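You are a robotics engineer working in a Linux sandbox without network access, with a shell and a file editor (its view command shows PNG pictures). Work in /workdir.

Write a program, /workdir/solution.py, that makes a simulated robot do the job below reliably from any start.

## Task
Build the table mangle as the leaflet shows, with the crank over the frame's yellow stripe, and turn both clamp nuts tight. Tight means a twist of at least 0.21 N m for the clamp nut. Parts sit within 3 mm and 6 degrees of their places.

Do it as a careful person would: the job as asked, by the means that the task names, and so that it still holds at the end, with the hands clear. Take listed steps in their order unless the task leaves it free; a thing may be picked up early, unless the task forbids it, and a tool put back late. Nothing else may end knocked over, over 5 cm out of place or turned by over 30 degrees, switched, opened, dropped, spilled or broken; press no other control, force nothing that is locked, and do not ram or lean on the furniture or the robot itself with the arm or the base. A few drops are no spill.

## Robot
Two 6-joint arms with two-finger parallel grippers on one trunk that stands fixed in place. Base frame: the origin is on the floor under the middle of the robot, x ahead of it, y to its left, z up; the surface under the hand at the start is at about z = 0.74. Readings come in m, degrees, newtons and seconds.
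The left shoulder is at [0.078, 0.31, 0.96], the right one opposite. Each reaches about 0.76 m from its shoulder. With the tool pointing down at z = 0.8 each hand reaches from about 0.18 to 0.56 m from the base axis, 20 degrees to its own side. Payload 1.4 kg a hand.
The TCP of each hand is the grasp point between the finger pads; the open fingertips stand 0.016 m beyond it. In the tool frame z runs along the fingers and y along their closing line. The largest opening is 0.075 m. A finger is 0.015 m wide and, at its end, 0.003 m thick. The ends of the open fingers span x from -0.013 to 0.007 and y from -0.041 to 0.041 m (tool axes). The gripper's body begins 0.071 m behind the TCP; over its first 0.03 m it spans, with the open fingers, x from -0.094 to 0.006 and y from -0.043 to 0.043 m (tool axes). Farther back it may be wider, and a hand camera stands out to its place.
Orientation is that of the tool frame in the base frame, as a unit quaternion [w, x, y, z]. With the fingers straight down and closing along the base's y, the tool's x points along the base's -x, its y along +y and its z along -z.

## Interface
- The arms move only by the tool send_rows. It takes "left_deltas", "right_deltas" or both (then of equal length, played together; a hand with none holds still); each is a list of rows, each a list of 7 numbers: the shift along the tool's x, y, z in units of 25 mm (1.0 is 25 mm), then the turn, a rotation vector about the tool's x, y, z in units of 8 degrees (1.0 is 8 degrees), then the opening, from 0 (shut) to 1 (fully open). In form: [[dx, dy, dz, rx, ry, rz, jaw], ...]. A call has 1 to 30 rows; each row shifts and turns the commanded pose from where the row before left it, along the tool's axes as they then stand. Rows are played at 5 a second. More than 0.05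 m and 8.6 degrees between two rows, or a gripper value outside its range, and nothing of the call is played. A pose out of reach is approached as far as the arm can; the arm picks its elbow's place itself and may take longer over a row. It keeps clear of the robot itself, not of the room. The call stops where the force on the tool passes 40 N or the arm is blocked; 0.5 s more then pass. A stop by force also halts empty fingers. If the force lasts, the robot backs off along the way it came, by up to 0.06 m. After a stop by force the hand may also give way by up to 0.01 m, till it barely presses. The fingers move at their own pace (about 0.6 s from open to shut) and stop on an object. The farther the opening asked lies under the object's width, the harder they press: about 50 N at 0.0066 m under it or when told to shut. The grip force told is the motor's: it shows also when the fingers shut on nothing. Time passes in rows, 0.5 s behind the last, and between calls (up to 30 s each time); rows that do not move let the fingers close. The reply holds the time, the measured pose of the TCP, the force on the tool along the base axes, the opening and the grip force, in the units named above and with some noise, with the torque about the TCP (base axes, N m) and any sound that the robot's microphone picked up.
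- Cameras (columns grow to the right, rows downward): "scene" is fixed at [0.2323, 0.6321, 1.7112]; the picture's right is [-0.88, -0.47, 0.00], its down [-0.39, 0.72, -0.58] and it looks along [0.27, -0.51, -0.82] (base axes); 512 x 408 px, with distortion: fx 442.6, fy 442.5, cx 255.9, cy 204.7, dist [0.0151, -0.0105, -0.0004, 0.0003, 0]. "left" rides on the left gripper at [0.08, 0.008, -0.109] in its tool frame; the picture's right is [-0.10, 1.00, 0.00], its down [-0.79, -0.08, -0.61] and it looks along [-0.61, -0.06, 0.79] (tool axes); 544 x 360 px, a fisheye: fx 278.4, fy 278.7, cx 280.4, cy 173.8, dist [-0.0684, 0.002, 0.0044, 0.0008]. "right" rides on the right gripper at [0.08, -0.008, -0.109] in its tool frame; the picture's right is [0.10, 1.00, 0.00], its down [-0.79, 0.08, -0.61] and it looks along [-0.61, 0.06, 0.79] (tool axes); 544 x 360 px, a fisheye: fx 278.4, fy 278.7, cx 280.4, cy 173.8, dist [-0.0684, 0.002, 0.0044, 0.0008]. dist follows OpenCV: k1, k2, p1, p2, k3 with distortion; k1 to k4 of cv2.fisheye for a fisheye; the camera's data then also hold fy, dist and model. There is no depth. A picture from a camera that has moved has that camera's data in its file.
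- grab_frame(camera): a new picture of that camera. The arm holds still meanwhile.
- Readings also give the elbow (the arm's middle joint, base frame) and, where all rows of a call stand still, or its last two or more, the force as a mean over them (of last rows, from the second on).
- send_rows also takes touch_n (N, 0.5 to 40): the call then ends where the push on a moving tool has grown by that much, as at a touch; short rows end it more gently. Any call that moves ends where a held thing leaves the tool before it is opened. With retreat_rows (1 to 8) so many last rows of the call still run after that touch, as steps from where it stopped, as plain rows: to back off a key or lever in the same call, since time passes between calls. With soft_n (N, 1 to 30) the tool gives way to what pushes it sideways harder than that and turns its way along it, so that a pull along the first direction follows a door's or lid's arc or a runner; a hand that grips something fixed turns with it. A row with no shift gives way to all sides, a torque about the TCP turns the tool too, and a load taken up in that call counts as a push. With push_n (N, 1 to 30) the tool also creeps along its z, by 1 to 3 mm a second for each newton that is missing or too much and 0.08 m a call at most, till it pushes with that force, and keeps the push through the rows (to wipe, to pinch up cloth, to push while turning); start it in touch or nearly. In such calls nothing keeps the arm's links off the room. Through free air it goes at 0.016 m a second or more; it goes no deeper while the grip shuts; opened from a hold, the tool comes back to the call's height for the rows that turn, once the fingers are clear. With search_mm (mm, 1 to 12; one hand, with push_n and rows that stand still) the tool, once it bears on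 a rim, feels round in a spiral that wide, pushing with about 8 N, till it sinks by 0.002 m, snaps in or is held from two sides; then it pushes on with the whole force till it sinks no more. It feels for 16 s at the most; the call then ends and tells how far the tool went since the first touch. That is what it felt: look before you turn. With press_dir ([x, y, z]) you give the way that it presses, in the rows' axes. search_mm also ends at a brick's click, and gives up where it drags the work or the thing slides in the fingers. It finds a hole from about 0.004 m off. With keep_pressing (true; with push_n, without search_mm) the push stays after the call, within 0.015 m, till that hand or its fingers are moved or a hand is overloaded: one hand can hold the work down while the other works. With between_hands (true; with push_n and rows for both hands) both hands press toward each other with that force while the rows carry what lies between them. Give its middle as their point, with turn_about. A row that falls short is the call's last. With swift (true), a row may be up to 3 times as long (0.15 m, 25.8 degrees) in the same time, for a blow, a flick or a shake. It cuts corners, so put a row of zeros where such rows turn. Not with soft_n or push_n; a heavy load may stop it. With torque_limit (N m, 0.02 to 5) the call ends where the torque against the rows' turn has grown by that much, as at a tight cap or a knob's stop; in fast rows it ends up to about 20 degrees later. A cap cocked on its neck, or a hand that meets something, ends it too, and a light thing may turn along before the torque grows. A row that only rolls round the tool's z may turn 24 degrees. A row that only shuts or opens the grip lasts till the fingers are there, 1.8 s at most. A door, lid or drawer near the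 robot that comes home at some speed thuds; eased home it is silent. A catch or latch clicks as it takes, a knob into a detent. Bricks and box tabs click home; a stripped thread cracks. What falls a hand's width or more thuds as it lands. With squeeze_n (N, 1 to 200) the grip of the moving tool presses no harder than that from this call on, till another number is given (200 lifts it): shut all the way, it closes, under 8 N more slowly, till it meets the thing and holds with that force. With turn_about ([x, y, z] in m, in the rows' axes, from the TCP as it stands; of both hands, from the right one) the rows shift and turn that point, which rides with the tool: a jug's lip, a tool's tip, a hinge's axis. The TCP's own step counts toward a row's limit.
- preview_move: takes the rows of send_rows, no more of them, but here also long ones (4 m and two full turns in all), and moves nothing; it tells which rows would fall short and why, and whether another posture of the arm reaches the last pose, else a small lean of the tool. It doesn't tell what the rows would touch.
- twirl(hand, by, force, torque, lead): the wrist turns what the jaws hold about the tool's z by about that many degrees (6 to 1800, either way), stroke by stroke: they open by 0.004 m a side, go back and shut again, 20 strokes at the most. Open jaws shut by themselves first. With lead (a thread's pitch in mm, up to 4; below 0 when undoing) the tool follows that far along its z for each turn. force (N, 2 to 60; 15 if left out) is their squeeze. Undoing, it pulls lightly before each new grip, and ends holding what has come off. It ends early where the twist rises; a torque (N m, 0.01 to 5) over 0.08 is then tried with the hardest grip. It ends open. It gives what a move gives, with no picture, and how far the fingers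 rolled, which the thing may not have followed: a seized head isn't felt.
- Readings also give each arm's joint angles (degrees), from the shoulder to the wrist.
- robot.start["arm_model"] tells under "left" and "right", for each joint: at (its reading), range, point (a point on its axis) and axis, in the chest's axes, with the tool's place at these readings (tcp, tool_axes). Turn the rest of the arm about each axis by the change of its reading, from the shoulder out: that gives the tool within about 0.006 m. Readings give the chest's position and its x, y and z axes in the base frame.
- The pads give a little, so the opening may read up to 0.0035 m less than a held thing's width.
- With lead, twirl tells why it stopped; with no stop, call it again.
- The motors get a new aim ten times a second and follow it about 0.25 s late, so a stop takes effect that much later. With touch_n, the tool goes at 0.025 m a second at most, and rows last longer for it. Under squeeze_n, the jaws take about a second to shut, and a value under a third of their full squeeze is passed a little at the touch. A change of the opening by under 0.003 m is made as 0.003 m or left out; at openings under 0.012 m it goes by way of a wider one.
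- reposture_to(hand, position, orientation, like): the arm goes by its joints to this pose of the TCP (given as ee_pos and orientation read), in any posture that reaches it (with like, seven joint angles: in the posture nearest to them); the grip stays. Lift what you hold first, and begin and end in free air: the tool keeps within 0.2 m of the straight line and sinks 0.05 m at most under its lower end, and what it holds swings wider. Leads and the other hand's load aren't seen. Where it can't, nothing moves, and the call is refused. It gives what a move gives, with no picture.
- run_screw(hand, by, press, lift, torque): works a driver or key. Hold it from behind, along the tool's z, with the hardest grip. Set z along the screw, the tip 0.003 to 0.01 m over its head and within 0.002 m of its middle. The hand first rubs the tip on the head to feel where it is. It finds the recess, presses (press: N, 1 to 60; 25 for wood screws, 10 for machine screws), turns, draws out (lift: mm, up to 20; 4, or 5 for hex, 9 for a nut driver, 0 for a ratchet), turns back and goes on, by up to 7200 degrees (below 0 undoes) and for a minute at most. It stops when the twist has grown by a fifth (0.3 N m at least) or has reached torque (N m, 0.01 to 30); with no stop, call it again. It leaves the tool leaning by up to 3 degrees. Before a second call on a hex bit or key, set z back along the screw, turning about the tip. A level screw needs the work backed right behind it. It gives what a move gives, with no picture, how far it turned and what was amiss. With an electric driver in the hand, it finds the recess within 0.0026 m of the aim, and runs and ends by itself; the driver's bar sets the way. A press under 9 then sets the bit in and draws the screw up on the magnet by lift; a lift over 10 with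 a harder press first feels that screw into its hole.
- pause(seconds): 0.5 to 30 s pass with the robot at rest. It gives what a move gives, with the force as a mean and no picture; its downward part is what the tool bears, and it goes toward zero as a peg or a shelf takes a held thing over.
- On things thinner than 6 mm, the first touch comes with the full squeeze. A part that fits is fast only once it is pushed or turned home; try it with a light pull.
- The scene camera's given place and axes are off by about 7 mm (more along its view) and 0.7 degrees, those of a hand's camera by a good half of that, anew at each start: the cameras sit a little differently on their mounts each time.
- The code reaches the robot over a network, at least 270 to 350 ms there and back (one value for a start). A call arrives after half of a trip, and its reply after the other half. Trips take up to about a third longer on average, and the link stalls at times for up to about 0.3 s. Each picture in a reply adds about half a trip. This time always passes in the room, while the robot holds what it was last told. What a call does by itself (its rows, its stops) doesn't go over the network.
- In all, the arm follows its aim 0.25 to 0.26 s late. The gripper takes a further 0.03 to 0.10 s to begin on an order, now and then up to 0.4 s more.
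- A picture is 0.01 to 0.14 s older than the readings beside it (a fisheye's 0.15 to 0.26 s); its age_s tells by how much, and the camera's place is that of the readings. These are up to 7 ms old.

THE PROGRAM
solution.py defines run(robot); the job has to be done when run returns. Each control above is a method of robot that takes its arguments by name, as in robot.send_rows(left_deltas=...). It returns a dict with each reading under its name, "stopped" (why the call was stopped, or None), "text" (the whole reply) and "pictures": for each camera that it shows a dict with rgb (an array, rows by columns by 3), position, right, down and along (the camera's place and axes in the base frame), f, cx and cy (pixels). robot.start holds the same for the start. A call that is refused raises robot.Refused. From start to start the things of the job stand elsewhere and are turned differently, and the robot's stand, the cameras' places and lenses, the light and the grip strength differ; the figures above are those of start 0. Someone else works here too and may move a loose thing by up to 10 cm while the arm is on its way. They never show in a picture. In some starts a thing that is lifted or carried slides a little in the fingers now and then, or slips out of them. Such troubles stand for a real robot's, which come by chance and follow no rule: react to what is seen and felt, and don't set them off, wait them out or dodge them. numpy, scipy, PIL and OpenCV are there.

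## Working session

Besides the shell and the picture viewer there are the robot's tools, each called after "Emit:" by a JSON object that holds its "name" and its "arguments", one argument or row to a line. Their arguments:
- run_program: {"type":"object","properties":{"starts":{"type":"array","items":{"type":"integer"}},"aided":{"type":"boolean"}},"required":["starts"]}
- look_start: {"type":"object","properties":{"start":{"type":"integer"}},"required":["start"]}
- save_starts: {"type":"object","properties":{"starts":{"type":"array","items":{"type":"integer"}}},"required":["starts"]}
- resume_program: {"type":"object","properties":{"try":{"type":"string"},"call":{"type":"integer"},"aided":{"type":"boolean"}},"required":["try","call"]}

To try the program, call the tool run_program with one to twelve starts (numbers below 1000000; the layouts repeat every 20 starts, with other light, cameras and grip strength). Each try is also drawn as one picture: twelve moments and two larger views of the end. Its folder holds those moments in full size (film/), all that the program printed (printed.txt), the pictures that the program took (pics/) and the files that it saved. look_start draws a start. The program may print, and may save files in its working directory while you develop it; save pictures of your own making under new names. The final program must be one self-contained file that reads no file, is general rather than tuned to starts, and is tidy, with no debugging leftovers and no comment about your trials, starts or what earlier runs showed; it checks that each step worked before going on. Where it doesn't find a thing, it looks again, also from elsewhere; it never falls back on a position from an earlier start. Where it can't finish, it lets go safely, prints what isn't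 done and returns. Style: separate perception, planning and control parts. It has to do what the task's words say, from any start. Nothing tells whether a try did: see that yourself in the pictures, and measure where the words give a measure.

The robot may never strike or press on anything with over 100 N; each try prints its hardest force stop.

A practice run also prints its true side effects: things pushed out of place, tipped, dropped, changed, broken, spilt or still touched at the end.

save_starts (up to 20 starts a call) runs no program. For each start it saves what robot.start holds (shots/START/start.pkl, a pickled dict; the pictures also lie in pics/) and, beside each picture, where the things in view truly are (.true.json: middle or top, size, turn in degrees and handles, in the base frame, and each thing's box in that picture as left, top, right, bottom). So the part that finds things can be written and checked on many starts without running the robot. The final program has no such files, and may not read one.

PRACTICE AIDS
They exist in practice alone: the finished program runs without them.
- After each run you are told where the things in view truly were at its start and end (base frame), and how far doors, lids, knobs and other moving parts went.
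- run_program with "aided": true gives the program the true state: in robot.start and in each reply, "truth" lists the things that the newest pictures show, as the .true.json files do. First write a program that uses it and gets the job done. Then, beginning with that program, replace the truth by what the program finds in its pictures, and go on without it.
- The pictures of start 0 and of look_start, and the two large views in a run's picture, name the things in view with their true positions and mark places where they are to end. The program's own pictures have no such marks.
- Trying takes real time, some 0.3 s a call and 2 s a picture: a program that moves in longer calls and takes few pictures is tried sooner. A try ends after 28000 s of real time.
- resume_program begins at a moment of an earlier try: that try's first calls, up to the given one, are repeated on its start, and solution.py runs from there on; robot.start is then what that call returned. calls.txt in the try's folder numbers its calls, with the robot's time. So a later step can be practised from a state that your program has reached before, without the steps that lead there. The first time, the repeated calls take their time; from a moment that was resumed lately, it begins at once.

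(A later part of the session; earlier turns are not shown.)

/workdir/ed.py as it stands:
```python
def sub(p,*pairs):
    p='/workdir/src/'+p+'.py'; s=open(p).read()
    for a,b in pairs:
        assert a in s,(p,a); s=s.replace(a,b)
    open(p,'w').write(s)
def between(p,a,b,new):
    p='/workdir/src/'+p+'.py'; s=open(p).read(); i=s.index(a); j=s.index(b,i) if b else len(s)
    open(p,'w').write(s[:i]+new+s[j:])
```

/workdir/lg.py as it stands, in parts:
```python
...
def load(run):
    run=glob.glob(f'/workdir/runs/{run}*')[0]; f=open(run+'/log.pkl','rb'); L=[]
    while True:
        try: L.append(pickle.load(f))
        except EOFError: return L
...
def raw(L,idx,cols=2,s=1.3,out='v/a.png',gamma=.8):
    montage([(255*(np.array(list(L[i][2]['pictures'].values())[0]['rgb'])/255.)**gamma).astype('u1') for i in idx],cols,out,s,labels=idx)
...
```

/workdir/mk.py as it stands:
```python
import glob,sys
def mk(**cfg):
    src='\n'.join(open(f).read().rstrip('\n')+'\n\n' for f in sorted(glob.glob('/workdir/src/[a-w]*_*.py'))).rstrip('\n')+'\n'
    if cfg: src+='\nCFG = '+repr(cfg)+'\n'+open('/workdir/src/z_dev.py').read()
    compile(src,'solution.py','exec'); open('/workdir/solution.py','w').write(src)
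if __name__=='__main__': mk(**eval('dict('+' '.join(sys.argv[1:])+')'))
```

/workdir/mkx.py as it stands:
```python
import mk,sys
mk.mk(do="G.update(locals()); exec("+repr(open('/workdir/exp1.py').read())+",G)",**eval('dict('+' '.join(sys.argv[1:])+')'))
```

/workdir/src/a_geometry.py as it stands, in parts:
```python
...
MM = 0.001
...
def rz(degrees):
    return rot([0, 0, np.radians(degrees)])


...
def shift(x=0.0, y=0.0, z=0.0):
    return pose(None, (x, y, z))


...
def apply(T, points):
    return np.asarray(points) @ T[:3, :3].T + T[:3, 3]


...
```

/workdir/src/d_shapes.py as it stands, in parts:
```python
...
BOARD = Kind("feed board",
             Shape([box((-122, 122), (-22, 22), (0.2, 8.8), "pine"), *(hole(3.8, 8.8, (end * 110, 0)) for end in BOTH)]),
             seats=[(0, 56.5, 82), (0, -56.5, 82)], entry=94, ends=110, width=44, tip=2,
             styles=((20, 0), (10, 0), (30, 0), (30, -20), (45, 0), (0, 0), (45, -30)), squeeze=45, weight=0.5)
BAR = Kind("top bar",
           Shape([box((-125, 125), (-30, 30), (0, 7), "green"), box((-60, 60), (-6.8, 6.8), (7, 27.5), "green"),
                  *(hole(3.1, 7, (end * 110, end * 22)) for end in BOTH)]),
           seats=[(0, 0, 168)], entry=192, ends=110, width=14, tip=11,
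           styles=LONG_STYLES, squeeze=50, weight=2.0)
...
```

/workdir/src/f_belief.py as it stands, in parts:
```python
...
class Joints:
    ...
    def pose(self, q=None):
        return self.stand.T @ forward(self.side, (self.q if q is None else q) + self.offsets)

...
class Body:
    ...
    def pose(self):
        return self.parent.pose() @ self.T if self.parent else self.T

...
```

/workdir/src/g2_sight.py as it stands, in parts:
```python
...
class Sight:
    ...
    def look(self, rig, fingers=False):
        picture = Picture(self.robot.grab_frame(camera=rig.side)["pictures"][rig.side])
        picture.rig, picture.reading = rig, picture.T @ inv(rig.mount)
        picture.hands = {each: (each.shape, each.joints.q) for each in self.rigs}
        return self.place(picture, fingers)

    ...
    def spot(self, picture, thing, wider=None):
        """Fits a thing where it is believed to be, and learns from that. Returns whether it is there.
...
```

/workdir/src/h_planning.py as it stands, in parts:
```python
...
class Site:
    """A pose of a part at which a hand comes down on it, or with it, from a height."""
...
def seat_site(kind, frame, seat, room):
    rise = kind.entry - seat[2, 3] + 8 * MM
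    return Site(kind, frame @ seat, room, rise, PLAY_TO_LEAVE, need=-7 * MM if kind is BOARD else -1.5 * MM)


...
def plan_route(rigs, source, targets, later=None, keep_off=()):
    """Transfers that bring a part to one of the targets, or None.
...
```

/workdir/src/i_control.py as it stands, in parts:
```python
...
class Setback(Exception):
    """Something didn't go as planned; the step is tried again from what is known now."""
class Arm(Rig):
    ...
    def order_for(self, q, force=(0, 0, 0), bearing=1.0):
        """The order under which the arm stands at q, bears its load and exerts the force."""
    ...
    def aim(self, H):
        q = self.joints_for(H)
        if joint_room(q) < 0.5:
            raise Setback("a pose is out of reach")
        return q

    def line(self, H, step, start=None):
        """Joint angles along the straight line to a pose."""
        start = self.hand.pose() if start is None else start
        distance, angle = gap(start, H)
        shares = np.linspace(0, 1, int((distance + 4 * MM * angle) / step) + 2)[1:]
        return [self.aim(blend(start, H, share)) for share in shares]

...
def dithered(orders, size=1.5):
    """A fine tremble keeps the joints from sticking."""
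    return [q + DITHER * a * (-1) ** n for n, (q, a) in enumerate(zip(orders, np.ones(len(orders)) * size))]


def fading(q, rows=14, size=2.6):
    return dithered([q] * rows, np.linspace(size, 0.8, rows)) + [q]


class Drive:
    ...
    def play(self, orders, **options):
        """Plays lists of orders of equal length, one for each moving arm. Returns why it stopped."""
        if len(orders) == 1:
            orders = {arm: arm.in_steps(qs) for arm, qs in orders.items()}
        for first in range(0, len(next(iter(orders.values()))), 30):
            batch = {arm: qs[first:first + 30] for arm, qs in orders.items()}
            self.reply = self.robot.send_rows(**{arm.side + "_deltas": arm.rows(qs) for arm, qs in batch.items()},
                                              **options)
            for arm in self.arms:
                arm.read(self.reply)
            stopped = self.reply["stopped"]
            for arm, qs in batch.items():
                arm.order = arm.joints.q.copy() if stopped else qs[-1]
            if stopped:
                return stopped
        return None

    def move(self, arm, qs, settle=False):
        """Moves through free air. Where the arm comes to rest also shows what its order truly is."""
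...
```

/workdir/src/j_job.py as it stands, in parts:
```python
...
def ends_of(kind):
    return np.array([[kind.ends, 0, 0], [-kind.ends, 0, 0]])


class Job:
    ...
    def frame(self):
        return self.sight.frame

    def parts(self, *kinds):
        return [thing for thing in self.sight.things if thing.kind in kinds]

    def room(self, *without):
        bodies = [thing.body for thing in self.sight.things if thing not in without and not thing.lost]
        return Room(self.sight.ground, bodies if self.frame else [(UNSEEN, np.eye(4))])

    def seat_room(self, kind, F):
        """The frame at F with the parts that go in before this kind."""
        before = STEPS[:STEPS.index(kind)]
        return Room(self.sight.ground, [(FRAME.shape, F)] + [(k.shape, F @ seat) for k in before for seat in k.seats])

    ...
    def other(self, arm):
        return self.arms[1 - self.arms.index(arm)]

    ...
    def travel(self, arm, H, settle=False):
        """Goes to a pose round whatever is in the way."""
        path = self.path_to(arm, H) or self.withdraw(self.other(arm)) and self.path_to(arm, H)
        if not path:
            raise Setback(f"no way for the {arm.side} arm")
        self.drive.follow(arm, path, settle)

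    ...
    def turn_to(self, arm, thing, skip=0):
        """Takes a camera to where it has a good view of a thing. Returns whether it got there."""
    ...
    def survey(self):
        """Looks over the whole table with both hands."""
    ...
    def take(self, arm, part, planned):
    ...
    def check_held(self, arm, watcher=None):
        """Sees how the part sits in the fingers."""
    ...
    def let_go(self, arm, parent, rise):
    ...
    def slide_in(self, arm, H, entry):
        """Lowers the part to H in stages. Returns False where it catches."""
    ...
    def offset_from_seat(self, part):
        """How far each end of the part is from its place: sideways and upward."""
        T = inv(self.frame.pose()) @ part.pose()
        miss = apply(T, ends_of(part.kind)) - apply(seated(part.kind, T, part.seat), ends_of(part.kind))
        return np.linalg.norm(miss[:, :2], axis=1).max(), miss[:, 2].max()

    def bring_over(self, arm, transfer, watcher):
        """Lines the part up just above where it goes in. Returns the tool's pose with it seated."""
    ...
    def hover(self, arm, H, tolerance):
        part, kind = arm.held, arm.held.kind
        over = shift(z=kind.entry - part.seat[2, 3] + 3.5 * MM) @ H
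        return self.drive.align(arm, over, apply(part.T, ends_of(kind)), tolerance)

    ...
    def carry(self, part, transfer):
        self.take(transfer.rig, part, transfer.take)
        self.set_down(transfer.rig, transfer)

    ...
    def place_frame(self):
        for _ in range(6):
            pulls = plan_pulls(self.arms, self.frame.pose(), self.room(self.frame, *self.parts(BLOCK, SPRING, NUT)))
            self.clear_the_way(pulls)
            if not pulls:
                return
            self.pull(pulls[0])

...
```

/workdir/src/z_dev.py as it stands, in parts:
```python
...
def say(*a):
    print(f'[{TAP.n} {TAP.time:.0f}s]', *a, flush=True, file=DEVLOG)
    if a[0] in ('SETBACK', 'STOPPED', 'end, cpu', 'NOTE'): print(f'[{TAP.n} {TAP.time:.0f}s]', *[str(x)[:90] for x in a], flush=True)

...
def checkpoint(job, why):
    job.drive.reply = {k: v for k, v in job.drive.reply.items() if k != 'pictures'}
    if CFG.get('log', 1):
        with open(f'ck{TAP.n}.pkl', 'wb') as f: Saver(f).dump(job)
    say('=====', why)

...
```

View /workdir/runs/022_start0/film.png

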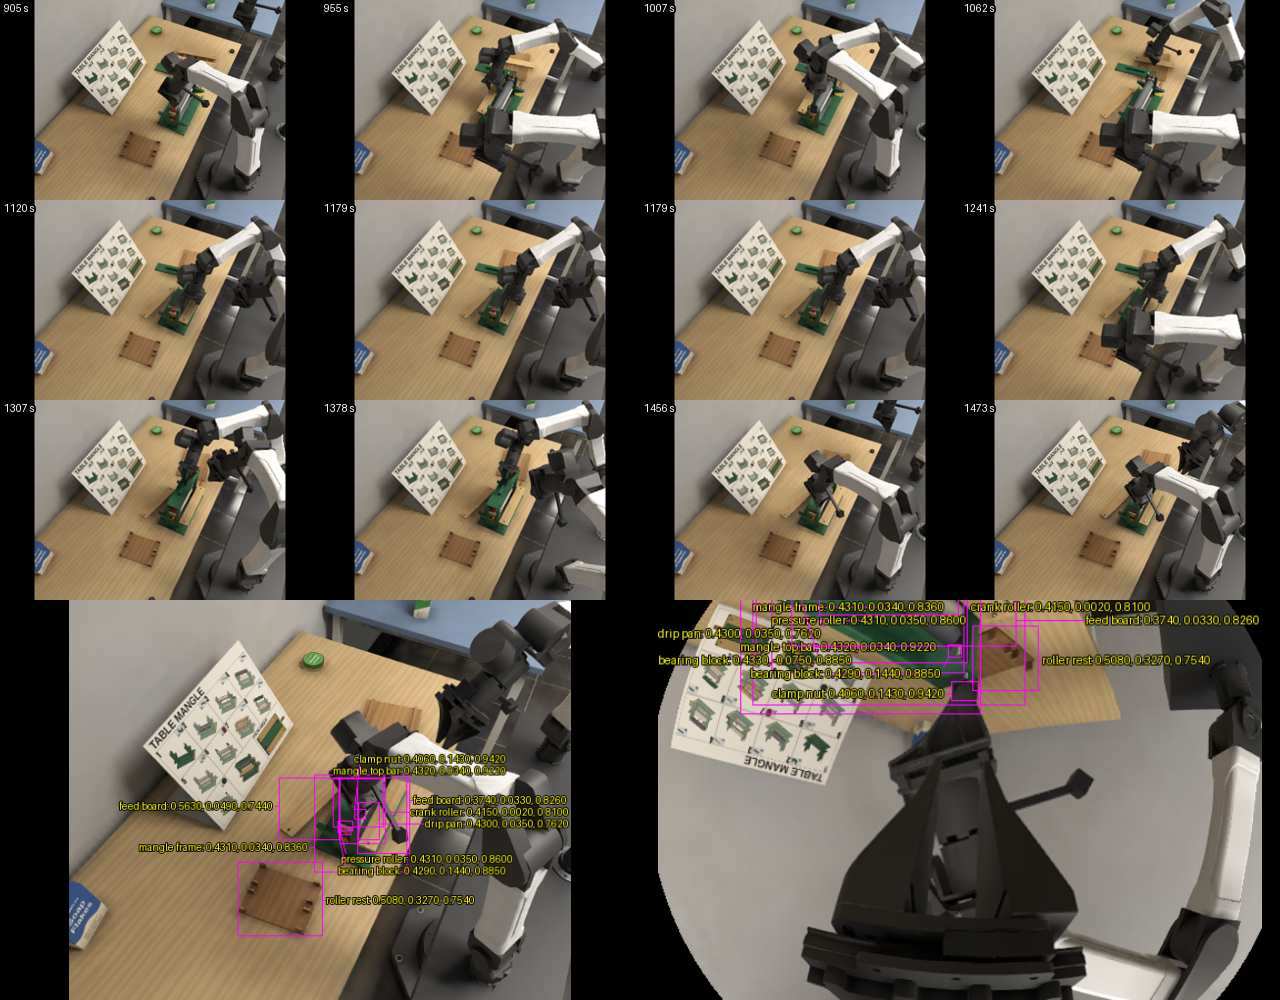

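```bash
cd /workdir; tail -5 runs/022_start0/calls.txt | cut -c1-200; head -3 runs/022_start0/calls.txt | cut -c1-200; cat runs/022_start0/printed.txt | tail -5 | cut -c1-300; python -c "
from lg import *
L=load('022'); print(len(L)); raw(L,[len(L)-2,len(L)-1],2,1.6)"; tail -n 60 runs/022_start0/solution.py | head -0; grep -n "^CFG" runs/022_start0/solution.py | cut -c1-1500
```

```text
492 1466.2 s grab_frame
493 1466.9 s grab_frame
494 1471.3 s send_rows
495 1471.6 s grab_frame
496 1472.4 s grab_frame
1 2.3 s send_rows
2 2.6 s grab_frame
3 5.2 s send_rows
[496 1471s] end, cpu 8
144
1822:CFG = {'do': 'G.update(locals()); exec("for kind in (BOARD,BAR):\\n    for part in job.parts(kind):\\n        if part.parent is None: job.fit_part(part)\\nnut=job.parts(NUT)[0]\\nroute=plan_route(job.arms, Site(NUT, nut.pose(), job.room(nut)), [seat_site(NUT, job.frame.pose(), nut.seat, job.seat_room(NUT, job.frame.pose()))])\\ntr=route[0]; arm=tr.rig\\njob.take(arm,nut,tr.take)\\njob.travel(arm, shift(z=tr.site.rise) @ tr.leave, settle=True)\\njob.turn_to(job.other(arm),nut)\\nH=job.bring_over(arm,tr,job.other(arm))\\njob.H=H\\ncheckpoint(job,\'nut over\')\\n",G)', 'ck': '/workdir/runs/021_start0/ck353.pkl'}
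```

```bash
cd /workdir; cat runs/*/dev.txt | grep TEXT | sed 's/^\[[^]]*\] //' | sed 's/[0-9.]\+/N/g' | cut -c1-260 | sort | uniq -c | sort -rn | head -20; python - <<'E'
from lg import *
L=load('022')
for i in (100,101,120):
    if L[i][0]=='send_rows': print(L[i][2]['text'][:1500]); print(list(L[i][2].keys())); break
E
```

```text
     87 TEXT right hand out of reach, approached as far as the arm can: row N (row N: the arm would meet the other arm; short by N m and N degrees)
      6 TEXT right hand out of reach, approached as far as the arm can: row N (row N: joint N at its end (N is at the shoulder); short by N m and N degrees)
time: 1355.5
left_ee_pos: [0.3217, 0.0254, 1.06]
left_orientation: [0.384, 0.027, 0.923, -0.003]
left_ft_force: [0.5, -0.1, -0.1]
left_wrist_torque: [0.0, 0.03, 0.0]
left_finger_gap: 0.0227
left_grip_force: 0.0
left_joint angles: [57.3, 4.3, 0.0, 88.2, 57.7, 125.6, 44.2]
left_elbow: [0.0809, 0.2668, 1.2228]
right_ee_pos: [0.4374, 0.0276, 0.9596]
right_orientation: [-0.269, 0.659, -0.643, -0.282]
right_ft_force: [1.0, 0.4, 0.9]
right_wrist_torque: [-0.25, -0.03, -0.04]
right_finger_gap: 0.0138
right_grip_force: 50.6
right_joint angles: [32.1, 33.0, 0.0, 72.7, 47.0, 51.6, -49.7]
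right_elbow: [0.1989, -0.2129, 1.181]
right joints allow a turn about the tool's z of: [170.0, -60.0]
chest position: [0.0001, -0.0, 0.9598]
chest axes: [[1.0, 0.0, 0.0], [0.0, 1.0, 0.0], [0.0, 0.0, 1.0]]
['stopped', 'text', 'time', 'left_ee_pos', 'left_orientation', 'left_ft_force', 'left_wrist_torque', 'left_finger_gap', 'left_grip_force', 'left_joint angles', 'left_elbow', 'right_ee_pos', 'right_orientation', 'right_ft_force', 'right_wrist_torque', 'right_finger_gap', 'right_grip_force', 'right_joint angles', 'right_elbow', "right joints allow a turn about the tool's z of", 'chest position', 'chest axes', 'truth']
```

```bash
cd /workdir; python - <<'E'
from ed import *
sub('i_control',("""            stopped = self.reply["stopped"]
            for arm, qs in batch.items():
                arm.order = arm.joints.q.copy() if stopped else qs[-1]
""","""            stopped = self.reply["stopped"] or ("out of reach" in self.reply["text"] and "out of reach")
            for arm, qs in batch.items():
                arm.order = arm.joints.q.copy() if stopped else qs[-1]
"""))
E
cat > exp1.py <<'E'
D=job.drive; rng=np.random.default_rng(int(robot.start['left_ee_pos'][0]*1e4))
job.survey(); job.place_frame()
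def rub(arm,top,push,radius,turns,rows,yaw,dith):
    c=(top@arm.held.T)[:3,3]; f=(0,0,-push); q0=arm.aim(top)
    orders=list(np.linspace(arm.order,arm.order_for(q0,f),6)[1:]); sp=[]
    for n in range(rows):
        s=(n+1)/rows; a=2*np.pi*turns*s; r=radius*(.25+.75*s)
        T=shift(r*np.cos(a),r*np.sin(a))@shift(*c)@pose(rz(yaw*(.25+.75*s)*np.sin(a*1.6)))@shift(*-c)@top
        sp.append(arm.order_for(arm.aim(T),f))
    D.play({arm:orders+dithered(sp,dith)+fading(arm.order_for(q0,f),5,2.0)})
def lab(part,N):
    kind=part.kind
    while True:
        seat=seat_site(kind,job.frame.pose(),part.seat,job.seat_room(kind,job.frame.pose()))
        route=plan_route(job.arms,Site(kind,part.pose(),job.room(part)),[seat])
        if len(route)==1: break
        job.carry(part,route[0])
    tr=route[0]; arm=tr.rig; job.take(arm,part,tr.take)
    job.travel(arm,shift(z=tr.site.rise)@tr.leave,settle=True)
    w=job.other(arm) if job.turn_to(job.other(arm),part) else None
    entry=kind.entry-part.seat[2,3]; last=None
    for k in range(N+12):
        if k%6==0: H=job.bring_over(arm,tr,w)
        off=rng.choice([0,1.5,3]) if k<N else 0; a=rng.uniform(0,6.28); d=np.array([np.cos(a),np.sin(a),0])*off*MM
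        P=dict(push=rng.choice([1,2,3.5]),radius=rng.choice([4,8])*MM,turns=3,rows=30,yaw=rng.choice([0,1.5]),dith=rng.choice([0,1.5,2.5]))
        job.hover(arm,shift(*d)@H,3*MM); p=apply(part.T,ends_of(kind)); top=shift(z=entry)@H
        m0=(apply(arm.hand.pose(),p)-apply(top,p))*1e3
        rub(arm,shift(*d)@top,**P)
        m=(apply(arm.hand.pose(),p)-apply(top,p))*1e3
        say('LAB',kind.name.split()[-1],off,P['push'],P['radius']*1e3,P['yaw'],P['dith'],*m0.round(1).ravel(),*m.round(1).ravel())
        if k>=N and m[:,2].max()<-2.5:
            if job.slide_in(arm,H,entry-3*MM):
                job.check_held(arm,w); job.offset_from_seat(part); job.let_go(arm,job.frame,tr.site.rise+.015); job.sight.spot(job.sight.look(w or arm),part); return
        D.move(arm,dithered(arm.line(shift(z=5*MM)@shift(*d)@top,.003)),True)
    raise Setback('never in')
checkpoint(job,'lab')
b=job.parts(BOARD); lab(b[int(rng.integers(2))],18); checkpoint(job,'bar')
lab(job.parts(BAR)[0],18); checkpoint(job,'nuts')
E
python mkx.py "truth=1"
```

```text
(no output)
```

Emit:
{"name": "run_program", "arguments": {
  "starts": [0,1,2,5,6,7],
  "aided": true
}}

```text
start 0: the program ran to its end; ended at 1315 s after 390 calls; force stops 0; side effects: none; picture: runs/026_start0/film.png
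truly, at the start (base frame, m): mangle frame middle [0.555, 0.059, 0.836], turned -93.0 degrees; crank roller middle [0.548, 0.279, 0.759], turned 8.0 degrees; pressure roller middle [0.503, 0.362, 0.766], turned 8.0 degrees; drip pan middle [0.616, 0.486, 0.75], turned 22.0 degrees; mangle top bar middle [0.573, -0.191, 0.766], turned 5.0 degrees; bearing block middle [0.343, 0.248, 0.753], turned 43.0 degrees; feed board middle [0.515, -0.384, 0.758], turned 12.0 degrees; rubber spring middle [0.488, -0.118, 0.748], turned -55.0 degrees; bearing block middle [0.359, 0.038, 0.753], turned -136.0 degrees; feed board middle [0.499, -0.311, 0.758], turned 12.0 degrees; rubber spring middle [0.426, 0.033, 0.748], turned 116.0 degrees; clamp nut middle [0.371, -0.098, 0.747], turned -85.0 degrees; clamp nut middle [0.327, -0.163, 0.747], turned -124.0 degrees; ribbed board middle [0.497, -0.301, 0.747], turned -78.0 degrees; roller rest middle [0.508, 0.327, 0.754], turned -82.0 degrees
truly, at the end (base frame, m): mangle frame middle [0.43, 0.035, 0.836], turned -89.0 degrees; crank roller middle [0.548, 0.279, 0.759], turned 8.0 degrees; pressure roller middle [0.503, 0.362, 0.766], turned 8.0 degrees; drip pan middle [0.616, 0.486, 0.75], turned 22.0 degrees; mangle top bar middle [0.43, 0.035, 0.922], turned 91.0 degrees; bearing block middle [0.343, 0.248, 0.753], turned 43.0 degrees; feed board middle [0.487, 0.035, 0.826], turned 91.0 degrees; rubber spring middle [0.377, -0.451, 0.748], turned -99.0 degrees; bearing block middle [0.379, 0.426, 0.754], turned -45.0 degrees; feed board middle [0.499, -0.311, 0.758], turned 12.0 degrees; rubber spring middle [0.401, 0.224, 0.748], turned 134.0 degrees; clamp nut middle [0.351, -0.499, 0.747], turned -180.0 degrees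; roller rest middle [0.508, 0.327, 0.754], turned -82.0 degrees; ribbed board middle [0.497, -0.301, 0.747], turned -78.0 degrees; leaflet middle [0.847, 0.034, 0.873], turned -86.0 degrees
[390 1314s] end, cpu 27

start 1: the program ran to its end; ended at 162 s after 65 calls; force stops 0; side effects: none; picture: runs/026_start1/film.png
truly, at the start (base frame, m): mangle frame middle [0.637, 0.041, 0.836], turned -75.0 degrees; crank roller middle [0.568, 0.268, 0.759], turned 3.0 degrees; pressure roller middle [0.531, 0.355, 0.766], turned 3.0 degrees; drip pan middle [0.643, 0.475, 0.75], turned 170.0 degrees; mangle top bar middle [0.483, -0.225, 0.768], turned 24.0 degrees; bearing block middle [0.484, 0.035, 0.753], turned 69.0 degrees; feed board middle [0.547, -0.372, 0.758], turned 24.0 degrees; rubber spring middle [0.491, 0.114, 0.748], turned 0.0 degrees; bearing block middle [0.42, -0.079, 0.753], turned 124.0 degrees; feed board middle [0.517, -0.303, 0.758], turned 24.0 degrees; rubber spring middle [0.384, -0.011, 0.748], turned -128.0 degrees; clamp nut middle [0.441, 0.094, 0.747], turned -164.0 degrees; clamp nut middle [0.432, 0.148, 0.747], turned -84.0 degrees; ribbed board middle [0.513, -0.294, 0.747], turned -66.0 degrees; roller rest middle [0.533, 0.32, 0.754], turned -87.0 degrees
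truly, at the end (base frame, m): mangle frame middle [0.637, 0.041, 0.836], turned -75.0 degrees; crank roller middle [0.568, 0.268, 0.759], turned 3.0 degrees; pressure roller middle [0.531, 0.355, 0.766], turned 3.0 degrees; drip pan middle [0.643, 0.475, 0.75], turned 170.0 degrees; mangle top bar middle [0.483, -0.225, 0.768], turned 24.0 degrees; bearing block middle [0.484, 0.035, 0.753], turned 69.0 degrees; feed board middle [0.547, -0.372, 0.758], turned 24.0 degrees; rubber spring middle [0.491, 0.114, 0.748], turned 0.0 degrees; bearing block middle [0.451, 0.424, 0.754], turned 91.0 degrees; feed board middle [0.517, -0.303, 0.758], turned 24.0 degrees; rubber spring middle [0.403, -0.449, 0.748], turned 164.0 degrees; clamp nut middle [0.441, 0.094, 0.747], turned -164.0 degrees; clamp nut middle [0.423, 0.474, 0.747], turned -30.0 degrees; roller rest middle [0.533, 0.32, 0.754], turned -87.0 degrees; ribbed board middle [0.513, -0.294, 0.747], turned -66.0 degrees
[65 162s] SETBACK a pose is out of reach
<module>:2 
place_frame:1795 self.clear_the_way(pulls)
clear_the_way:1790 self.carry(part, transfer)
carry:1771 self.take(transfer.rig, part, transfer.take)
take:1605 self.withdraw(self.other(arm))
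withdraw:1571 path = gap(arm.hand.pose(), rest)[0] > 0.08 and not arm.held and self.path_to(arm, rest)
path_to:1559 return plan_path(arm, self.room_for(arm), arm.aim(H), max(arm.opening, arm.jaw), load)
aim:1385 raise Setback("a pose is out of reach") Setback('a pose is out of reach')
[65 162s] end, cpu 12

start 2: the program ran to its end; ended at 136 s after 53 calls; force stops 0; side effects: none; picture: runs/026_start2/film.png
truly, at the start (base frame, m): mangle frame middle [0.602, -0.082, 0.836], turned -95.0 degrees; crank roller middle [0.609, 0.181, 0.759], turned 0.0 degrees; pressure roller middle [0.577, 0.27, 0.766], turned 0.0 degrees; drip pan middle [0.552, 0.423, 0.75], turned 7.0 degrees; mangle top bar middle [0.534, -0.305, 0.768], turned -11.0 degrees; bearing block middle [0.38, -0.03, 0.753], turned 138.0 degrees; feed board middle [0.555, -0.477, 0.758], turned -14.0 degrees; rubber spring middle [0.387, 0.068, 0.748], turned 57.0 degrees; bearing block middle [0.438, 0.088, 0.753], turned -153.0 degrees; feed board middle [0.572, -0.404, 0.758], turned -14.0 degrees; rubber spring middle [0.393, -0.19, 0.748], turned 69.0 degrees; clamp nut middle [0.463, -0.061, 0.747], turned 127.0 degrees; clamp nut middle [0.417, -0.329, 0.747], turned -67.0 degrees; roller rest middle [0.577, 0.235, 0.754], turned -90.0 degrees; ribbed board middle [0.575, -0.394, 0.747], turned -104.0 degrees
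truly, at the end (base frame, m): mangle frame middle [0.602, -0.082, 0.836], turned -95.0 degrees; crank roller middle [0.609, 0.181, 0.759], turned 0.0 degrees; pressure roller middle [0.577, 0.27, 0.766], turned 0.0 degrees; drip pan middle [0.552, 0.423, 0.75], turned 7.0 degrees; mangle top bar middle [0.534, -0.305, 0.768], turned -11.0 degrees; bearing block middle [0.398, 0.25, 0.754], turned 135.0 degrees; feed board middle [0.555, -0.477, 0.758], turned -14.0 degrees; rubber spring middle [0.402, 0.176, 0.748], turned 90.0 degrees; bearing block middle [0.438, 0.088, 0.753], turned -153.0 degrees; feed board middle [0.572, -0.404, 0.758], turned -14.0 degrees; rubber spring middle [0.393, -0.19, 0.748], turned 69.0 degrees; clamp nut middle [0.463, -0.061, 0.747], turned 127.0 degrees; clamp nut middle [0.417, -0.329, 0.747], turned -67.0 degrees; roller rest middle [0.577, 0.235, 0.754], turned -90.0 degrees; ribbed board middle [0.575, -0.394, 0.747], turned -104.0 degrees
[53 135s] SETBACK a pose is out of reach
<module>:2 
place_frame:1795 self.clear_the_way(pulls)
clear_the_way:1790 self.carry(part, transfer)
carry:1771 self.take(transfer.rig, part, transfer.take)
take:1605 self.withdraw(self.other(arm))
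withdraw:1571 path = gap(arm.hand.pose(), rest)[0] > 0.08 and not arm.held and self.path_to(arm, rest)
path_to:1559 return plan_path(arm, self.room_for(arm), arm.aim(H), max(arm.opening, arm.jaw), load)
aim:1385 raise Setback("a pose is out of reach") Setback('a pose is out of reach')
[53 135s] end, cpu 10

start 5: the program ran to its end; ended at 1102 s after 324 calls; force stops 0; side effects: none; picture: runs/026_start5/film.png
truly, at the start (base frame, m): mangle frame middle [0.516, -0.036, 0.836], turned -87.0 degrees; crank roller middle [0.475, 0.178, 0.759], turned 3.0 degrees; pressure roller middle [0.437, 0.264, 0.766], turned 3.0 degrees; drip pan middle [0.491, 0.427, 0.75], turned 41.0 degrees; mangle top bar middle [0.485, -0.244, 0.767], turned 176.0 degrees; bearing block middle [0.309, 0.082, 0.753], turned 46.0 degrees; feed board middle [0.567, -0.445, 0.758], turned -2.0 degrees; rubber spring middle [0.288, 0.183, 0.748], turned 129.0 degrees; bearing block middle [0.369, -0.04, 0.753], turned -92.0 degrees; feed board middle [0.569, -0.37, 0.758], turned -2.0 degrees; rubber spring middle [0.382, -0.111, 0.748], turned 63.0 degrees; clamp nut middle [0.32, -0.192, 0.747], turned -20.0 degrees; clamp nut middle [0.314, -0.124, 0.747], turned -176.0 degrees; roller rest middle [0.439, 0.229, 0.754], turned -87.0 degrees; ribbed board middle [0.57, -0.36, 0.747], turned -92.0 degrees
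truly, at the end (base frame, m): mangle frame middle [0.428, -0.004, 0.836], turned -91.0 degrees; crank roller middle [0.475, 0.178, 0.759], turned 3.0 degrees; pressure roller middle [0.437, 0.264, 0.766], turned 3.0 degrees; drip pan middle [0.491, 0.427, 0.75], turned 41.0 degrees; mangle top bar middle [0.428, -0.003, 0.922], turned -91.0 degrees; bearing block middle [0.309, 0.082, 0.753], turned 46.0 degrees; feed board middle [0.567, -0.445, 0.758], turned -2.0 degrees; rubber spring middle [0.288, 0.183, 0.748], turned 129.0 degrees; bearing block middle [0.302, -0.023, 0.754], turned -45.0 degrees; feed board middle [0.372, -0.002, 0.826], turned 89.0 degrees; rubber spring middle [0.348, -0.498, 0.748], turned 3.0 degrees; clamp nut middle [0.32, -0.192, 0.747], turned -20.0 degrees; clamp nut middle [0.314, -0.124, 0.747], turned -176.0 degrees; roller rest middle [0.439, 0.229, 0.754], turned -87.0 degrees; leaflet middle [0.792, -0.093, 0.873], turned -94.0 degrees
[324 1101s] end, cpu 24

start 6: the program ran to its end; ended at 87 s after 37 calls; force stops 0; side effects: none; picture: runs/026_start6/film.png
truly, at the start (base frame, m): mangle frame middle [0.566, 0.066, 0.836], turned -89.0 degrees; crank roller middle [0.48, 0.29, 0.759], turned 3.0 degrees; pressure roller middle [0.442, 0.377, 0.766], turned 3.0 degrees; drip pan middle [0.57, 0.484, 0.75], turned -16.0 degrees; mangle top bar middle [0.596, -0.18, 0.768], turned -175.0 degrees; bearing block middle [0.408, 0.073, 0.753], turned 108.0 degrees; feed board middle [0.563, -0.35, 0.758], turned 1.0 degrees; rubber spring middle [0.394, -0.063, 0.748], turned -116.0 degrees; bearing block middle [0.354, 0.143, 0.753], turned -146.0 degrees; feed board middle [0.561,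 -0.275, 0.758], turned 1.0 degrees; rubber spring middle [0.328, -0.131, 0.748], turned 26.0 degrees; clamp nut middle [0.417, -0.173, 0.747], turned -140.0 degrees; clamp nut middle [0.409, 0.0, 0.747], turned -4.0 degrees; roller rest middle [0.444, 0.342, 0.754], turned -87.0 degrees; ribbed board middle [0.561, -0.265, 0.747], turned -89.0 degrees
truly, at the end (base frame, m): mangle frame middle [0.566, 0.066, 0.836], turned -89.0 degrees; crank roller middle [0.48, 0.29, 0.759], turned 3.0 degrees; pressure roller middle [0.442, 0.377, 0.766], turned 3.0 degrees; drip pan middle [0.57, 0.484, 0.75], turned -16.0 degrees; mangle top bar middle [0.596, -0.18, 0.768], turned -175.0 degrees; bearing block middle [0.408, 0.073, 0.753], turned 108.0 degrees; feed board middle [0.563, -0.35, 0.758], turned 1.0 degrees; rubber spring middle [0.394, -0.063, 0.748], turned -116.0 degrees; bearing block middle [0.353, 0.475, 0.754], turned -45.0 degrees; feed board middle [0.561, -0.275, 0.758], turned 1.0 degrees; rubber spring middle [0.328, -0.131, 0.748], turned 26.0 degrees; clamp nut middle [0.417, -0.173, 0.747], turned -140.0 degrees; clamp nut middle [0.409, 0.0, 0.747], turned -4.0 degrees; roller rest middle [0.444, 0.342, 0.754], turned -87.0 degrees; ribbed board middle [0.561, -0.265, 0.747], turned -89.0 degrees
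[37 86s] SETBACK a pose is out of reach
<module>:2 
place_frame:1795 self.clear_the_way(pulls)
clear_the_way:1790 self.carry(part, transfer)
carry:1771 self.take(transfer.rig, part, transfer.take)
take:1605 self.withdraw(self.other(arm))
withdraw:1571 path = gap(arm.hand.pose(), rest)[0] > 0.08 and not arm.held and self.path_to(arm, rest)
path_to:1559 return plan_path(arm, self.room_for(arm), arm.aim(H), max(arm.opening, arm.jaw), load)
aim:1385 raise Setback("a pose is out of reach") Setback('a pose is out of reach')
[37 86s] end, cpu 8

start 7: the program ran to its end; ended at 86 s after 37 calls; force stops 0; side effects: none; picture: runs/026_start7/film.png
truly, at the start (base frame, m): mangle frame middle [0.59, -0.055, 0.836], turned -94.0 degrees; crank roller middle [0.483, 0.15, 0.759], turned -2.0 degrees; pressure roller middle [0.453, 0.239, 0.766], turned -2.0 degrees; drip pan middle [0.457, 0.427, 0.75], turned -19.0 degrees; mangle top bar middle [0.522, -0.284, 0.768], turned -9.0 degrees; bearing block middle [0.291, 0.092, 0.753], turned 89.0 degrees; feed board middle [0.475, -0.465, 0.758], turned -1.0 degrees; rubber spring middle [0.443, -0.047, 0.748], turned -62.0 degrees; bearing block middle [0.367, -0.028, 0.753], turned 152.0 degrees; feed board middle [0.477, -0.39, 0.758], turned -1.0 degrees; rubber spring middle [0.352, -0.219, 0.748], turned -79.0 degrees; clamp nut middle [0.398, -0.093, 0.747], turned -89.0 degrees; clamp nut middle [0.293, -0.24, 0.747], turned 127.0 degrees; ribbed board middle [0.477, -0.38, 0.747], turned -91.0 degrees; roller rest middle [0.452, 0.204, 0.754], turned -92.0 degrees
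truly, at the end (base frame, m): mangle frame middle [0.59, -0.055, 0.836], turned -94.0 degrees; crank roller middle [0.483, 0.15, 0.759], turned -2.0 degrees; pressure roller middle [0.453, 0.239, 0.766], turned -2.0 degrees; drip pan middle [0.457, 0.427, 0.75], turned -19.0 degrees; mangle top bar middle [0.522, -0.284, 0.768], turned -9.0 degrees; bearing block middle [0.402, 0.35, 0.754], turned 90.0 degrees; feed board middle [0.475, -0.465, 0.758], turned -1.0 degrees; rubber spring middle [0.443, -0.047, 0.748], turned -62.0 degrees; bearing block middle [0.367, -0.028, 0.753], turned 152.0 degrees; feed board middle [0.477, -0.39, 0.758], turned -1.0 degrees; rubber spring middle [0.352, -0.219, 0.748], turned -79.0 degrees; clamp nut middle [0.398, -0.093, 0.747], turned -89.0 degrees; clamp nut middle [0.293, -0.24, 0.747], turned 127.0 degrees; roller rest middle [0.452, 0.204, 0.754], turned -92.0 degrees; ribbed board middle [0.477, -0.38, 0.747], turned -91.0 degrees; soap flakes box middle [0.82, 0.49, 0.81], turned -78.0 degrees
[37 85s] SETBACK a pose is out of reach
<module>:2 
place_frame:1795 self.clear_the_way(pulls)
clear_the_way:1790 self.carry(part, transfer)
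carry:1771 self.take(transfer.rig, part, transfer.take)
take:1605 self.withdraw(self.other(arm))
withdraw:1571 path = gap(arm.hand.pose(), rest)[0] > 0.08 and not arm.held and self.path_to(arm, rest)
path_to:1559 return plan_path(arm, self.room_for(arm), arm.aim(H), max(arm.opening, arm.jaw), load)
aim:1385 raise Setback("a pose is out of reach") Setback('a pose is out of reach')
[37 85s] end, cpu 9
```

```bash
cd /workdir; for s in 0 5; do grep LAB runs/026_start$s/dev.txt | cut -d' ' -f4- ; grep -E "offset|slide_in|spot . (feed|top)" runs/026_start$s/dev.txt | cut -c1-150 | tail -12; done
```

```text
board 1.5 1.0 8.0 1.5 1.5 1.0 -0.1 3.2 0.9 -0.1 3.1 2.7 -2.3 1.8 2.9 -2.2 2.0
board 0.0 2.0 4.0 0.0 2.5 0.2 2.1 5.8 0.7 2.1 5.1 2.0 -2.7 1.1 1.9 -2.7 1.3
board 0.0 3.5 4.0 1.5 2.5 0.1 -1.5 5.6 0.2 -1.5 5.8 2.8 -2.1 0.3 1.1 -2.1 1.7
board 3.0 1.0 4.0 0.0 1.5 0.5 3.2 1.4 0.6 3.2 1.4 3.6 2.4 1.9 3.7 2.4 0.9
board 3.0 2.0 4.0 0.0 1.5 -4.2 -1.1 1.7 -3.3 -1.1 2.3 -3.1 -1.0 -8.9 -2.4 -1.0 -7.1
board 3.0 2.0 8.0 1.5 1.5 -2.3 1.5 0.3 -2.2 1.5 2.5 -3.0 -1.0 -9.2 -2.6 -1.0 -6.4
board 0.0 2.0 8.0 0.0 0.0 0.7 0.3 6.4 -0.1 0.3 6.4 -1.1 -2.0 -11.0 -0.8 -1.9 -8.9
board 1.5 2.0 8.0 0.0 0.0 3.6 0.0 5.2 3.1 0.0 4.7 4.6 0.3 3.0 5.7 0.4 1.5
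board 0.0 3.5 8.0 0.0 1.5 0.0 0.0 2.5 0.3 0.0 2.5 -0.7 -0.7 -4.9 0.4 -0.7 -3.3
board 3.0 2.0 4.0 1.5 0.0 2.1 -2.5 10.3 1.5 -2.6 9.9 4.3 -1.4 1.9 3.8 -1.4 0.9
board 1.5 1.0 4.0 0.0 1.5 -1.6 1.7 2.3 -1.5 1.7 3.1 2.4 -0.5 1.7 2.1 -0.5 2.1
board 3.0 3.5 8.0 0.0 2.5 3.3 -1.7 6.9 -0.2 -1.7 4.2 4.4 -4.6 -0.3 4.7 -4.6 1.5
board 0.0 1.0 8.0 0.0 0.0 0.2 -0.4 5.4 0.3 -0.4 4.6 3.0 1.4 2.6 3.8 1.4 1.5
board 1.5 2.0 4.0 0.0 2.5 0.9 0.4 4.2 0.7 0.4 4.9 4.1 -0.8 1.5 3.5 -0.8 0.7
board 0.0 2.0 4.0 0.0 0.0 -1.4 -1.1 -2.6 -1.3 -1.1 -1.4 -1.8 -1.9 -11.0 -1.5 -1.9 -8.7
board 3.0 3.5 8.0 1.5 0.0 2.8 0.3 3.9 2.5 0.3 4.4 3.5 2.2 1.4 3.9 2.2 -0.3
board 1.5 2.0 8.0 0.0 0.0 2.0 1.6 4.2 1.1 1.6 4.0 -2.9 -0.8 -12.4 -1.7 -0.8 -9.7
board 1.5 2.0 4.0 0.0 0.0 -2.0 -0.6 3.1 -0.9 -0.6 2.3 -1.2 -2.4 -8.0 -1.1 -2.4 -6.6
board 0 1.0 4.0 0.0 2.5 -0.8 0.2 2.2 -0.3 0.2 2.1 -0.9 -1.2 -2.2 -0.5 -1.2 -1.5
board 0 3.5 8.0 0.0 2.5 -1.3 -0.1 4.1 -0.7 -0.1 5.2 -2.1 -1.4 -11.3 -1.7 -1.4 -9.6
bar 0.0 2.0 4.0 1.5 0.0 0.3 -0.0 1.2 -0.0 -0.0 1.3 -1.4 -1.9 -8.5 -0.6 -1.9 -5.0
bar 1.5 3.5 4.0 0.0 0.0 0.7 -0.5 6.9 0.2 -0.5 6.4 -0.0 1.1 -2.0 0.2 1.1 -2.6
bar 1.5 2.0 8.0 1.5 2.5 0.9 -0.5 7.0 1.3 -0.4 6.2 7.4 -7.1 -5.4 3.6 -7.1 -0.9
bar 0.0 2.0 4.0 1.5 1.5 -1.3 -0.4 5.9 -0.9 -0.4 5.7 -1.0 -1.0 -8.2 -0.6 -0.9 -5.3
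bar 3.0 3.5 4.0 0.0 2.5 0.8 -0.1 1.6 1.7 -0.1 1.0 -0.1 -1.6 -15.7 -0.3 -1.6 -10.9
bar 3.0 1.0 8.0 1.5 0.0 -0.9 0.3 4.3 -0.8 0.3 4.3 -1.2 -0.1 -0.4 -1.4 -0.1 0.7
bar 1.5 2.0 8.0 1.5 0.0 0.8 -0.4 4.8 1.0 -0.4 4.5 -1.2 -1.4 -10.0 -0.7 -1.4 -6.1
bar 3.0 2.0 8.0 1.5 1.5 -3.2 2.8 4.4 -2.8 2.8 4.1 -2.2 -0.0 -7.9 -1.7 -0.0 -5.2
bar 3.0 1.0 8.0 1.5 1.5 -0.0 -0.9 4.4 0.9 -0.9 3.8 -0.1 -0.7 0.1 1.1 -0.7 -0.8
bar 3.0 2.0 8.0 0.0 0.0 0.3 -1.0 2.3 1.2 -1.0 0.4 -1.3 -1.6 -6.7 -0.2 -1.6 -5.0
bar 1.5 1.0 8.0 0.0 2.5 -0.0 -0.1 0.8 -0.7 -0.1 2.8 -1.2 -0.1 -5.8 -1.3 -0.1 -3.8
bar 0.0 2.0 4.0 0.0 2.5 -1.1 2.0 2.0 0.8 2.0 5.1 -0.5 -1.1 -10.4 -0.8 -1.1 -7.2
bar 1.5 3.5 4.0 0.0 2.5 0.3 -0.7 4.1 0.6 -0.7 3.4 -1.4 -1.1 -16.3 -0.7 -1.0 -10.3
bar 0.0 3.5 8.0 0.0 0.0 -1.7 1.8 2.3 -0.7 1.8 2.4 -1.0 -1.3 -14.9 -0.5 -1.2 -10.4
bar 3.0 2.0 8.0 1.5 1.5 -3.4 0.8 5.2 -3.1 0.8 4.5 -2.1 0.9 -8.6 -2.1 0.9 -5.5
bar 1.5 2.0 4.0 1.5 2.5 1.7 -1.8 5.3 1.4 -1.8 5.2 2.5 -2.1 1.0 1.8 -2.2 1.3
bar 0.0 1.0 4.0 1.5 0.0 1.0 -0.8 5.4 1.0 -0.8 5.3 0.9 -1.0 1.4 -0.4 -1.0 1.6
bar 3.0 3.5 8.0 1.5 1.5 2.9 3.1 7.0 2.6 3.1 6.1 -1.8 -0.2 -17.6 -1.3 -0.1 -10.6
bar 0 2.0 4.0 1.5 1.5 1.0 0.1 3.9 0.8 0.1 3.6 -0.6 -1.7 -10.8 -0.6 -1.6 -6.7
[345 1153s]   spot l top bar True sc 0.65 n 261 su 1.8 err [-0.2  0.4 -0.4] fr [-1.1  0.1 -0.1]
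[370 1268s]   spot r top bar True sc 0.65 n 180 su 3.1 mo [ 0.  -0.  -0.   0.  -1.  -0.1] err [-1.   1.3  0.2] fr [-1.1  0.1 -0.1]
[371 1268s]   spot l top bar True sc 0.61 n 265 su 1.0 err [-0.5  0.6  0.2] fr [-1.2  0.1 -0.1]
[375 1282s]   spot r top bar True sc 0.70 n 180 su 0.5 err [-0.6  0.7  0.1] fr [-1.2  0.1 -0.1]
[376 1282s]   spot l top bar True sc 0.65 n 254 su 0.6 err [-0.6  0.6  0.2] fr [-1.2  0.1 -0.1]
[378 1287s]   spot r top bar True sc 0.70 n 180 su 0.2 err [-0.8  1.5 -0.3] fr [-1.2  0.1 -0.1]
[379 1287s]   spot l top bar True sc 0.63 n 255 su 1.3 err [-0.7  1.3 -0. ] fr [-1.2  0.1 -0.1]
[384 1308s]   slide_in True [-0.1  0.4  1. ] [-0.5  0.3  1.2]
[385 1308s]   spot r top bar True sc 0.68 n 174 su 0.7 err [-0.7  0.5 -0.4] fr [-1.2  0.  -0.1]
[386 1308s]   spot l top bar True sc 0.63 n 177 su 0.7 err [-0.5  0.5 -0.1] fr [-1.2  0.  -0.1]
[386 1308s]   offset [1.2 0.3] ends [-0.5  1.1  0.3] [-0.5  0.4  0.2]
[390 1314s]   spot l top bar True sc 0.41 n 200 su 2.4 err [-0.2  1.9 -0.4] fr [-1.2  0.  -0.1]
board 1.5 2.0 8.0 0.0 0.0 0.7 -0.6 2.1 0.6 -0.6 2.9 -1.4 -1.9 -2.6 -1.2 -1.9 -2.3
board 3.0 3.5 8.0 0.0 0.0 -3.4 0.2 6.5 -3.6 0.2 6.1 -4.3 -1.3 -0.4 -3.5 -1.3 1.4
board 1.5 3.5 4.0 1.5 1.5 -0.6 -1.9 1.6 -0.7 -1.9 2.0 -0.7 -2.2 -8.8 -0.9 -2.2 -7.1
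board 1.5 1.0 4.0 0.0 2.5 -0.2 0.7 6.1 -0.3 0.7 5.5 -1.5 -0.4 -3.6 -1.0 -0.4 -2.4
board 1.5 2.0 8.0 1.5 1.5 -0.6 2.0 6.5 0.0 2.0 5.2 -1.0 -1.2 -6.0 -0.9 -1.2 -3.3
board 1.5 2.0 4.0 0.0 0.0 -2.0 2.8 0.9 1.2 2.8 3.9 -0.1 2.0 0.1 0.9 2.0 1.2
board 1.5 1.0 4.0 0.0 1.5 0.3 0.3 2.6 0.5 0.3 2.9 -0.3 -1.7 -1.6 -0.2 -1.7 -1.0
board 1.5 2.0 4.0 1.5 2.5 2.0 -0.3 3.0 1.9 -0.3 2.3 -0.9 -2.4 -4.6 -0.6 -2.4 -3.1
board 0.0 2.0 4.0 0.0 0.0 -1.7 1.6 2.6 1.6 1.6 6.0 -1.0 -2.3 -6.5 -0.8 -2.3 -4.2
board 1.5 3.5 8.0 1.5 2.5 -1.2 0.2 0.9 2.1 0.2 4.5 -2.3 -1.4 -10.4 -1.3 -1.4 -6.9
board 1.5 1.0 4.0 0.0 1.5 -0.2 1.9 1.2 0.3 1.9 1.8 -0.8 -1.5 -1.1 -0.3 -1.5 0.1
board 3.0 2.0 4.0 1.5 2.5 2.4 0.0 2.9 2.3 0.0 3.3 0.5 -2.5 -8.9 0.4 -2.4 -5.9
board 3.0 3.5 8.0 1.5 2.5 -0.1 2.6 4.6 -0.9 2.7 3.5 -2.1 -1.8 -10.8 -2.0 -1.8 -6.6
board 3.0 2.0 4.0 0.0 0.0 -2.4 2.7 2.1 -1.8 2.7 2.7 -2.5 4.0 1.5 -1.0 4.0 0.7
board 3.0 2.0 8.0 1.5 2.5 -0.2 -0.6 1.2 0.2 -0.6 1.4 -1.1 -2.0 -4.0 -0.6 -2.0 -4.9
board 3.0 1.0 8.0 1.5 1.5 -3.5 -0.4 1.4 -2.8 -0.4 2.4 -1.7 -0.9 -1.0 -2.9 -0.8 -1.6
board 0.0 1.0 4.0 0.0 1.5 -2.2 0.8 4.6 0.4 0.7 6.1 -0.7 -1.7 -3.4 -0.7 -1.7 -1.8
board 0.0 2.0 4.0 1.5 1.5 -0.1 -0.0 4.8 -0.4 -0.0 5.1 -0.5 -1.6 -5.4 -0.7 -1.6 -3.9
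board 0 3.5 8.0 1.5 0.0 -0.2 1.0 3.5 -0.2 1.0 3.6 -1.9 -2.3 -10.3 -1.6 -2.3 -8.3
bar 3.0 2.0 4.0 1.5 2.5 2.2 -1.8 3.5 2.6 -1.8 3.2 -0.9 -2.5 -4.8 -0.9 -2.5 -7.4
bar 1.5 2.0 8.0 0.0 2.5 -0.1 -1.8 4.6 -0.1 -1.8 4.9 -1.4 -2.9 -5.6 -1.2 -3.0 -8.1
bar 3.0 1.0 8.0 1.5 1.5 2.7 0.7 7.6 2.2 0.7 7.8 4.5 -0.3 -0.4 7.3 -0.3 -2.2
bar 3.0 3.5 4.0 0.0 0.0 1.5 2.8 3.2 1.8 2.7 4.6 1.3 2.3 0.6 1.5 2.3 1.1
bar 1.5 1.0 8.0 0.0 2.5 -1.1 -0.0 0.8 -0.7 -0.0 0.9 -1.0 -1.3 -1.6 -1.0 -1.3 -2.7
bar 0.0 1.0 8.0 1.5 2.5 0.7 1.0 2.0 0.8 1.0 2.5 -1.1 -0.7 -1.7 -1.7 -0.7 -2.6
bar 0.0 1.0 8.0 1.5 0.0 0.8 0.1 3.2 1.0 0.1 3.4 1.6 -0.0 0.4 2.8 -0.0 0.4
bar 0.0 2.0 8.0 0.0 0.0 -0.3 -0.3 1.9 -0.1 -0.3 1.9 -1.4 -1.2 -8.7 -1.8 -1.3 -13.3
bar 1.5 3.5 8.0 0.0 1.5 0.7 1.3 6.9 1.2 1.3 7.3 -1.5 -1.0 -12.8 -2.3 -1.1 -17.9
bar 1.5 2.0 8.0 0.0 2.5 -0.1 -0.7 3.4 2.9 -0.7 5.5 -0.4 -1.3 -5.0 -1.1 -1.3 -6.2
bar 1.5 1.0 8.0 0.0 2.5 -2.0 1.3 4.9 -1.4 1.3 6.3 -1.1 -1.1 -2.0 -2.4 -1.1 -2.8
bar 3.0 2.0 4.0 1.5 0.0 -1.6 -1.2 5.0 -1.7 -1.2 5.5 -1.7 -2.0 -5.9 -1.7 -2.0 -7.3
bar 0.0 1.0 8.0 1.5 2.5 -0.2 -0.6 5.4 0.4 -0.6 6.2 1.2 -0.9 0.8 2.3 -0.9 0.6
bar 1.5 2.0 4.0 0.0 2.5 -0.5 1.0 6.0 -3.3 1.1 3.8 -1.2 -1.8 -6.6 -2.0 -1.8 -9.9
bar 1.5 2.0 4.0 0.0 0.0 -0.1 -1.5 1.0 -0.5 -1.5 -0.7 -0.8 -2.4 -4.2 -1.1 -2.4 -6.2
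bar 3.0 3.5 8.0 0.0 1.5 -1.0 2.9 2.0 -1.3 2.9 2.2 -2.2 -0.3 -11.2 -2.5 -0.3 -16.9
bar 0.0 1.0 8.0 0.0 0.0 -0.1 1.2 5.5 -2.3 1.1 1.4 -1.2 0.1 -5.0 -1.3 0.1 -6.5
bar 0.0 1.0 4.0 0.0 0.0 -0.4 0.5 0.1 -0.1 0.5 -0.1 -0.6 -0.2 -0.9 -0.8 -0.2 -1.8
bar 0 3.5 8.0 1.5 0.0 -0.2 -0.7 4.1 -0.3 -0.7 4.7 -1.6 -0.6 -8.8 -2.1 -0.6 -13.0
[281 948s]   spot l top bar True sc 0.64 n 227 su 0.9 err [0.5 2.2 0.6] fr [-0.3  2.  -0.1]
[305 1058s]   spot r top bar True sc 0.35 n 180 su 2.2 / sc 0.73 n 187 su 0.6 mo [ 0.1 -0.1 -1.6  0.5 -3.6 -0.2] err [0.6 3.  0.6] fr [-0.3  2.  -0.1]
[306 1058s]   spot l top bar True sc 0.62 n 230 su 1.8 err [0.4 2.2 0.2] fr [-0.3  2.  -0.1]
[309 1068s]   spot r top bar True sc 0.74 n 183 su 0.4 err [0.2 1.6 1. ] fr [-0.3  2.  -0.1]
[310 1068s]   spot l top bar True sc 0.64 n 227 su 1.0 err [0.3 1.5 0.7] fr [-0.3  2.  -0.1]
[312 1073s]   spot r top bar True sc 0.74 n 183 su 0.3 err [-0.8  2.6  0.4] fr [-0.3  2.  -0.1]
[313 1073s]   spot l top bar True sc 0.64 n 229 su 1.7 err [-0.4  2.   0.3] fr [-0.3  2.  -0.1]
[318 1095s]   slide_in True [-0.2 -0.1  0.3] [-0.5 -0.1  0.4]
[319 1095s]   spot r top bar True sc 0.69 n 162 su 0.6 err [0.3 2.2 0.7] fr [-0.3  2.  -0.1]
[320 1095s]   spot l top bar True sc 0.64 n 206 su 1.2 err [0.2 1.8 0.5] fr [-0.3  2.  -0.1]
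[320 1095s]   offset [1.2 1.4] ends [-0.9  0.9  0.4] [-0.9  0.1  1.4]
[324 1101s]   spot l top bar True sc 0.65 n 216 su 0.9 err [-0.2  1.6  0.8] fr [-0.3  2.  -0.1]
```

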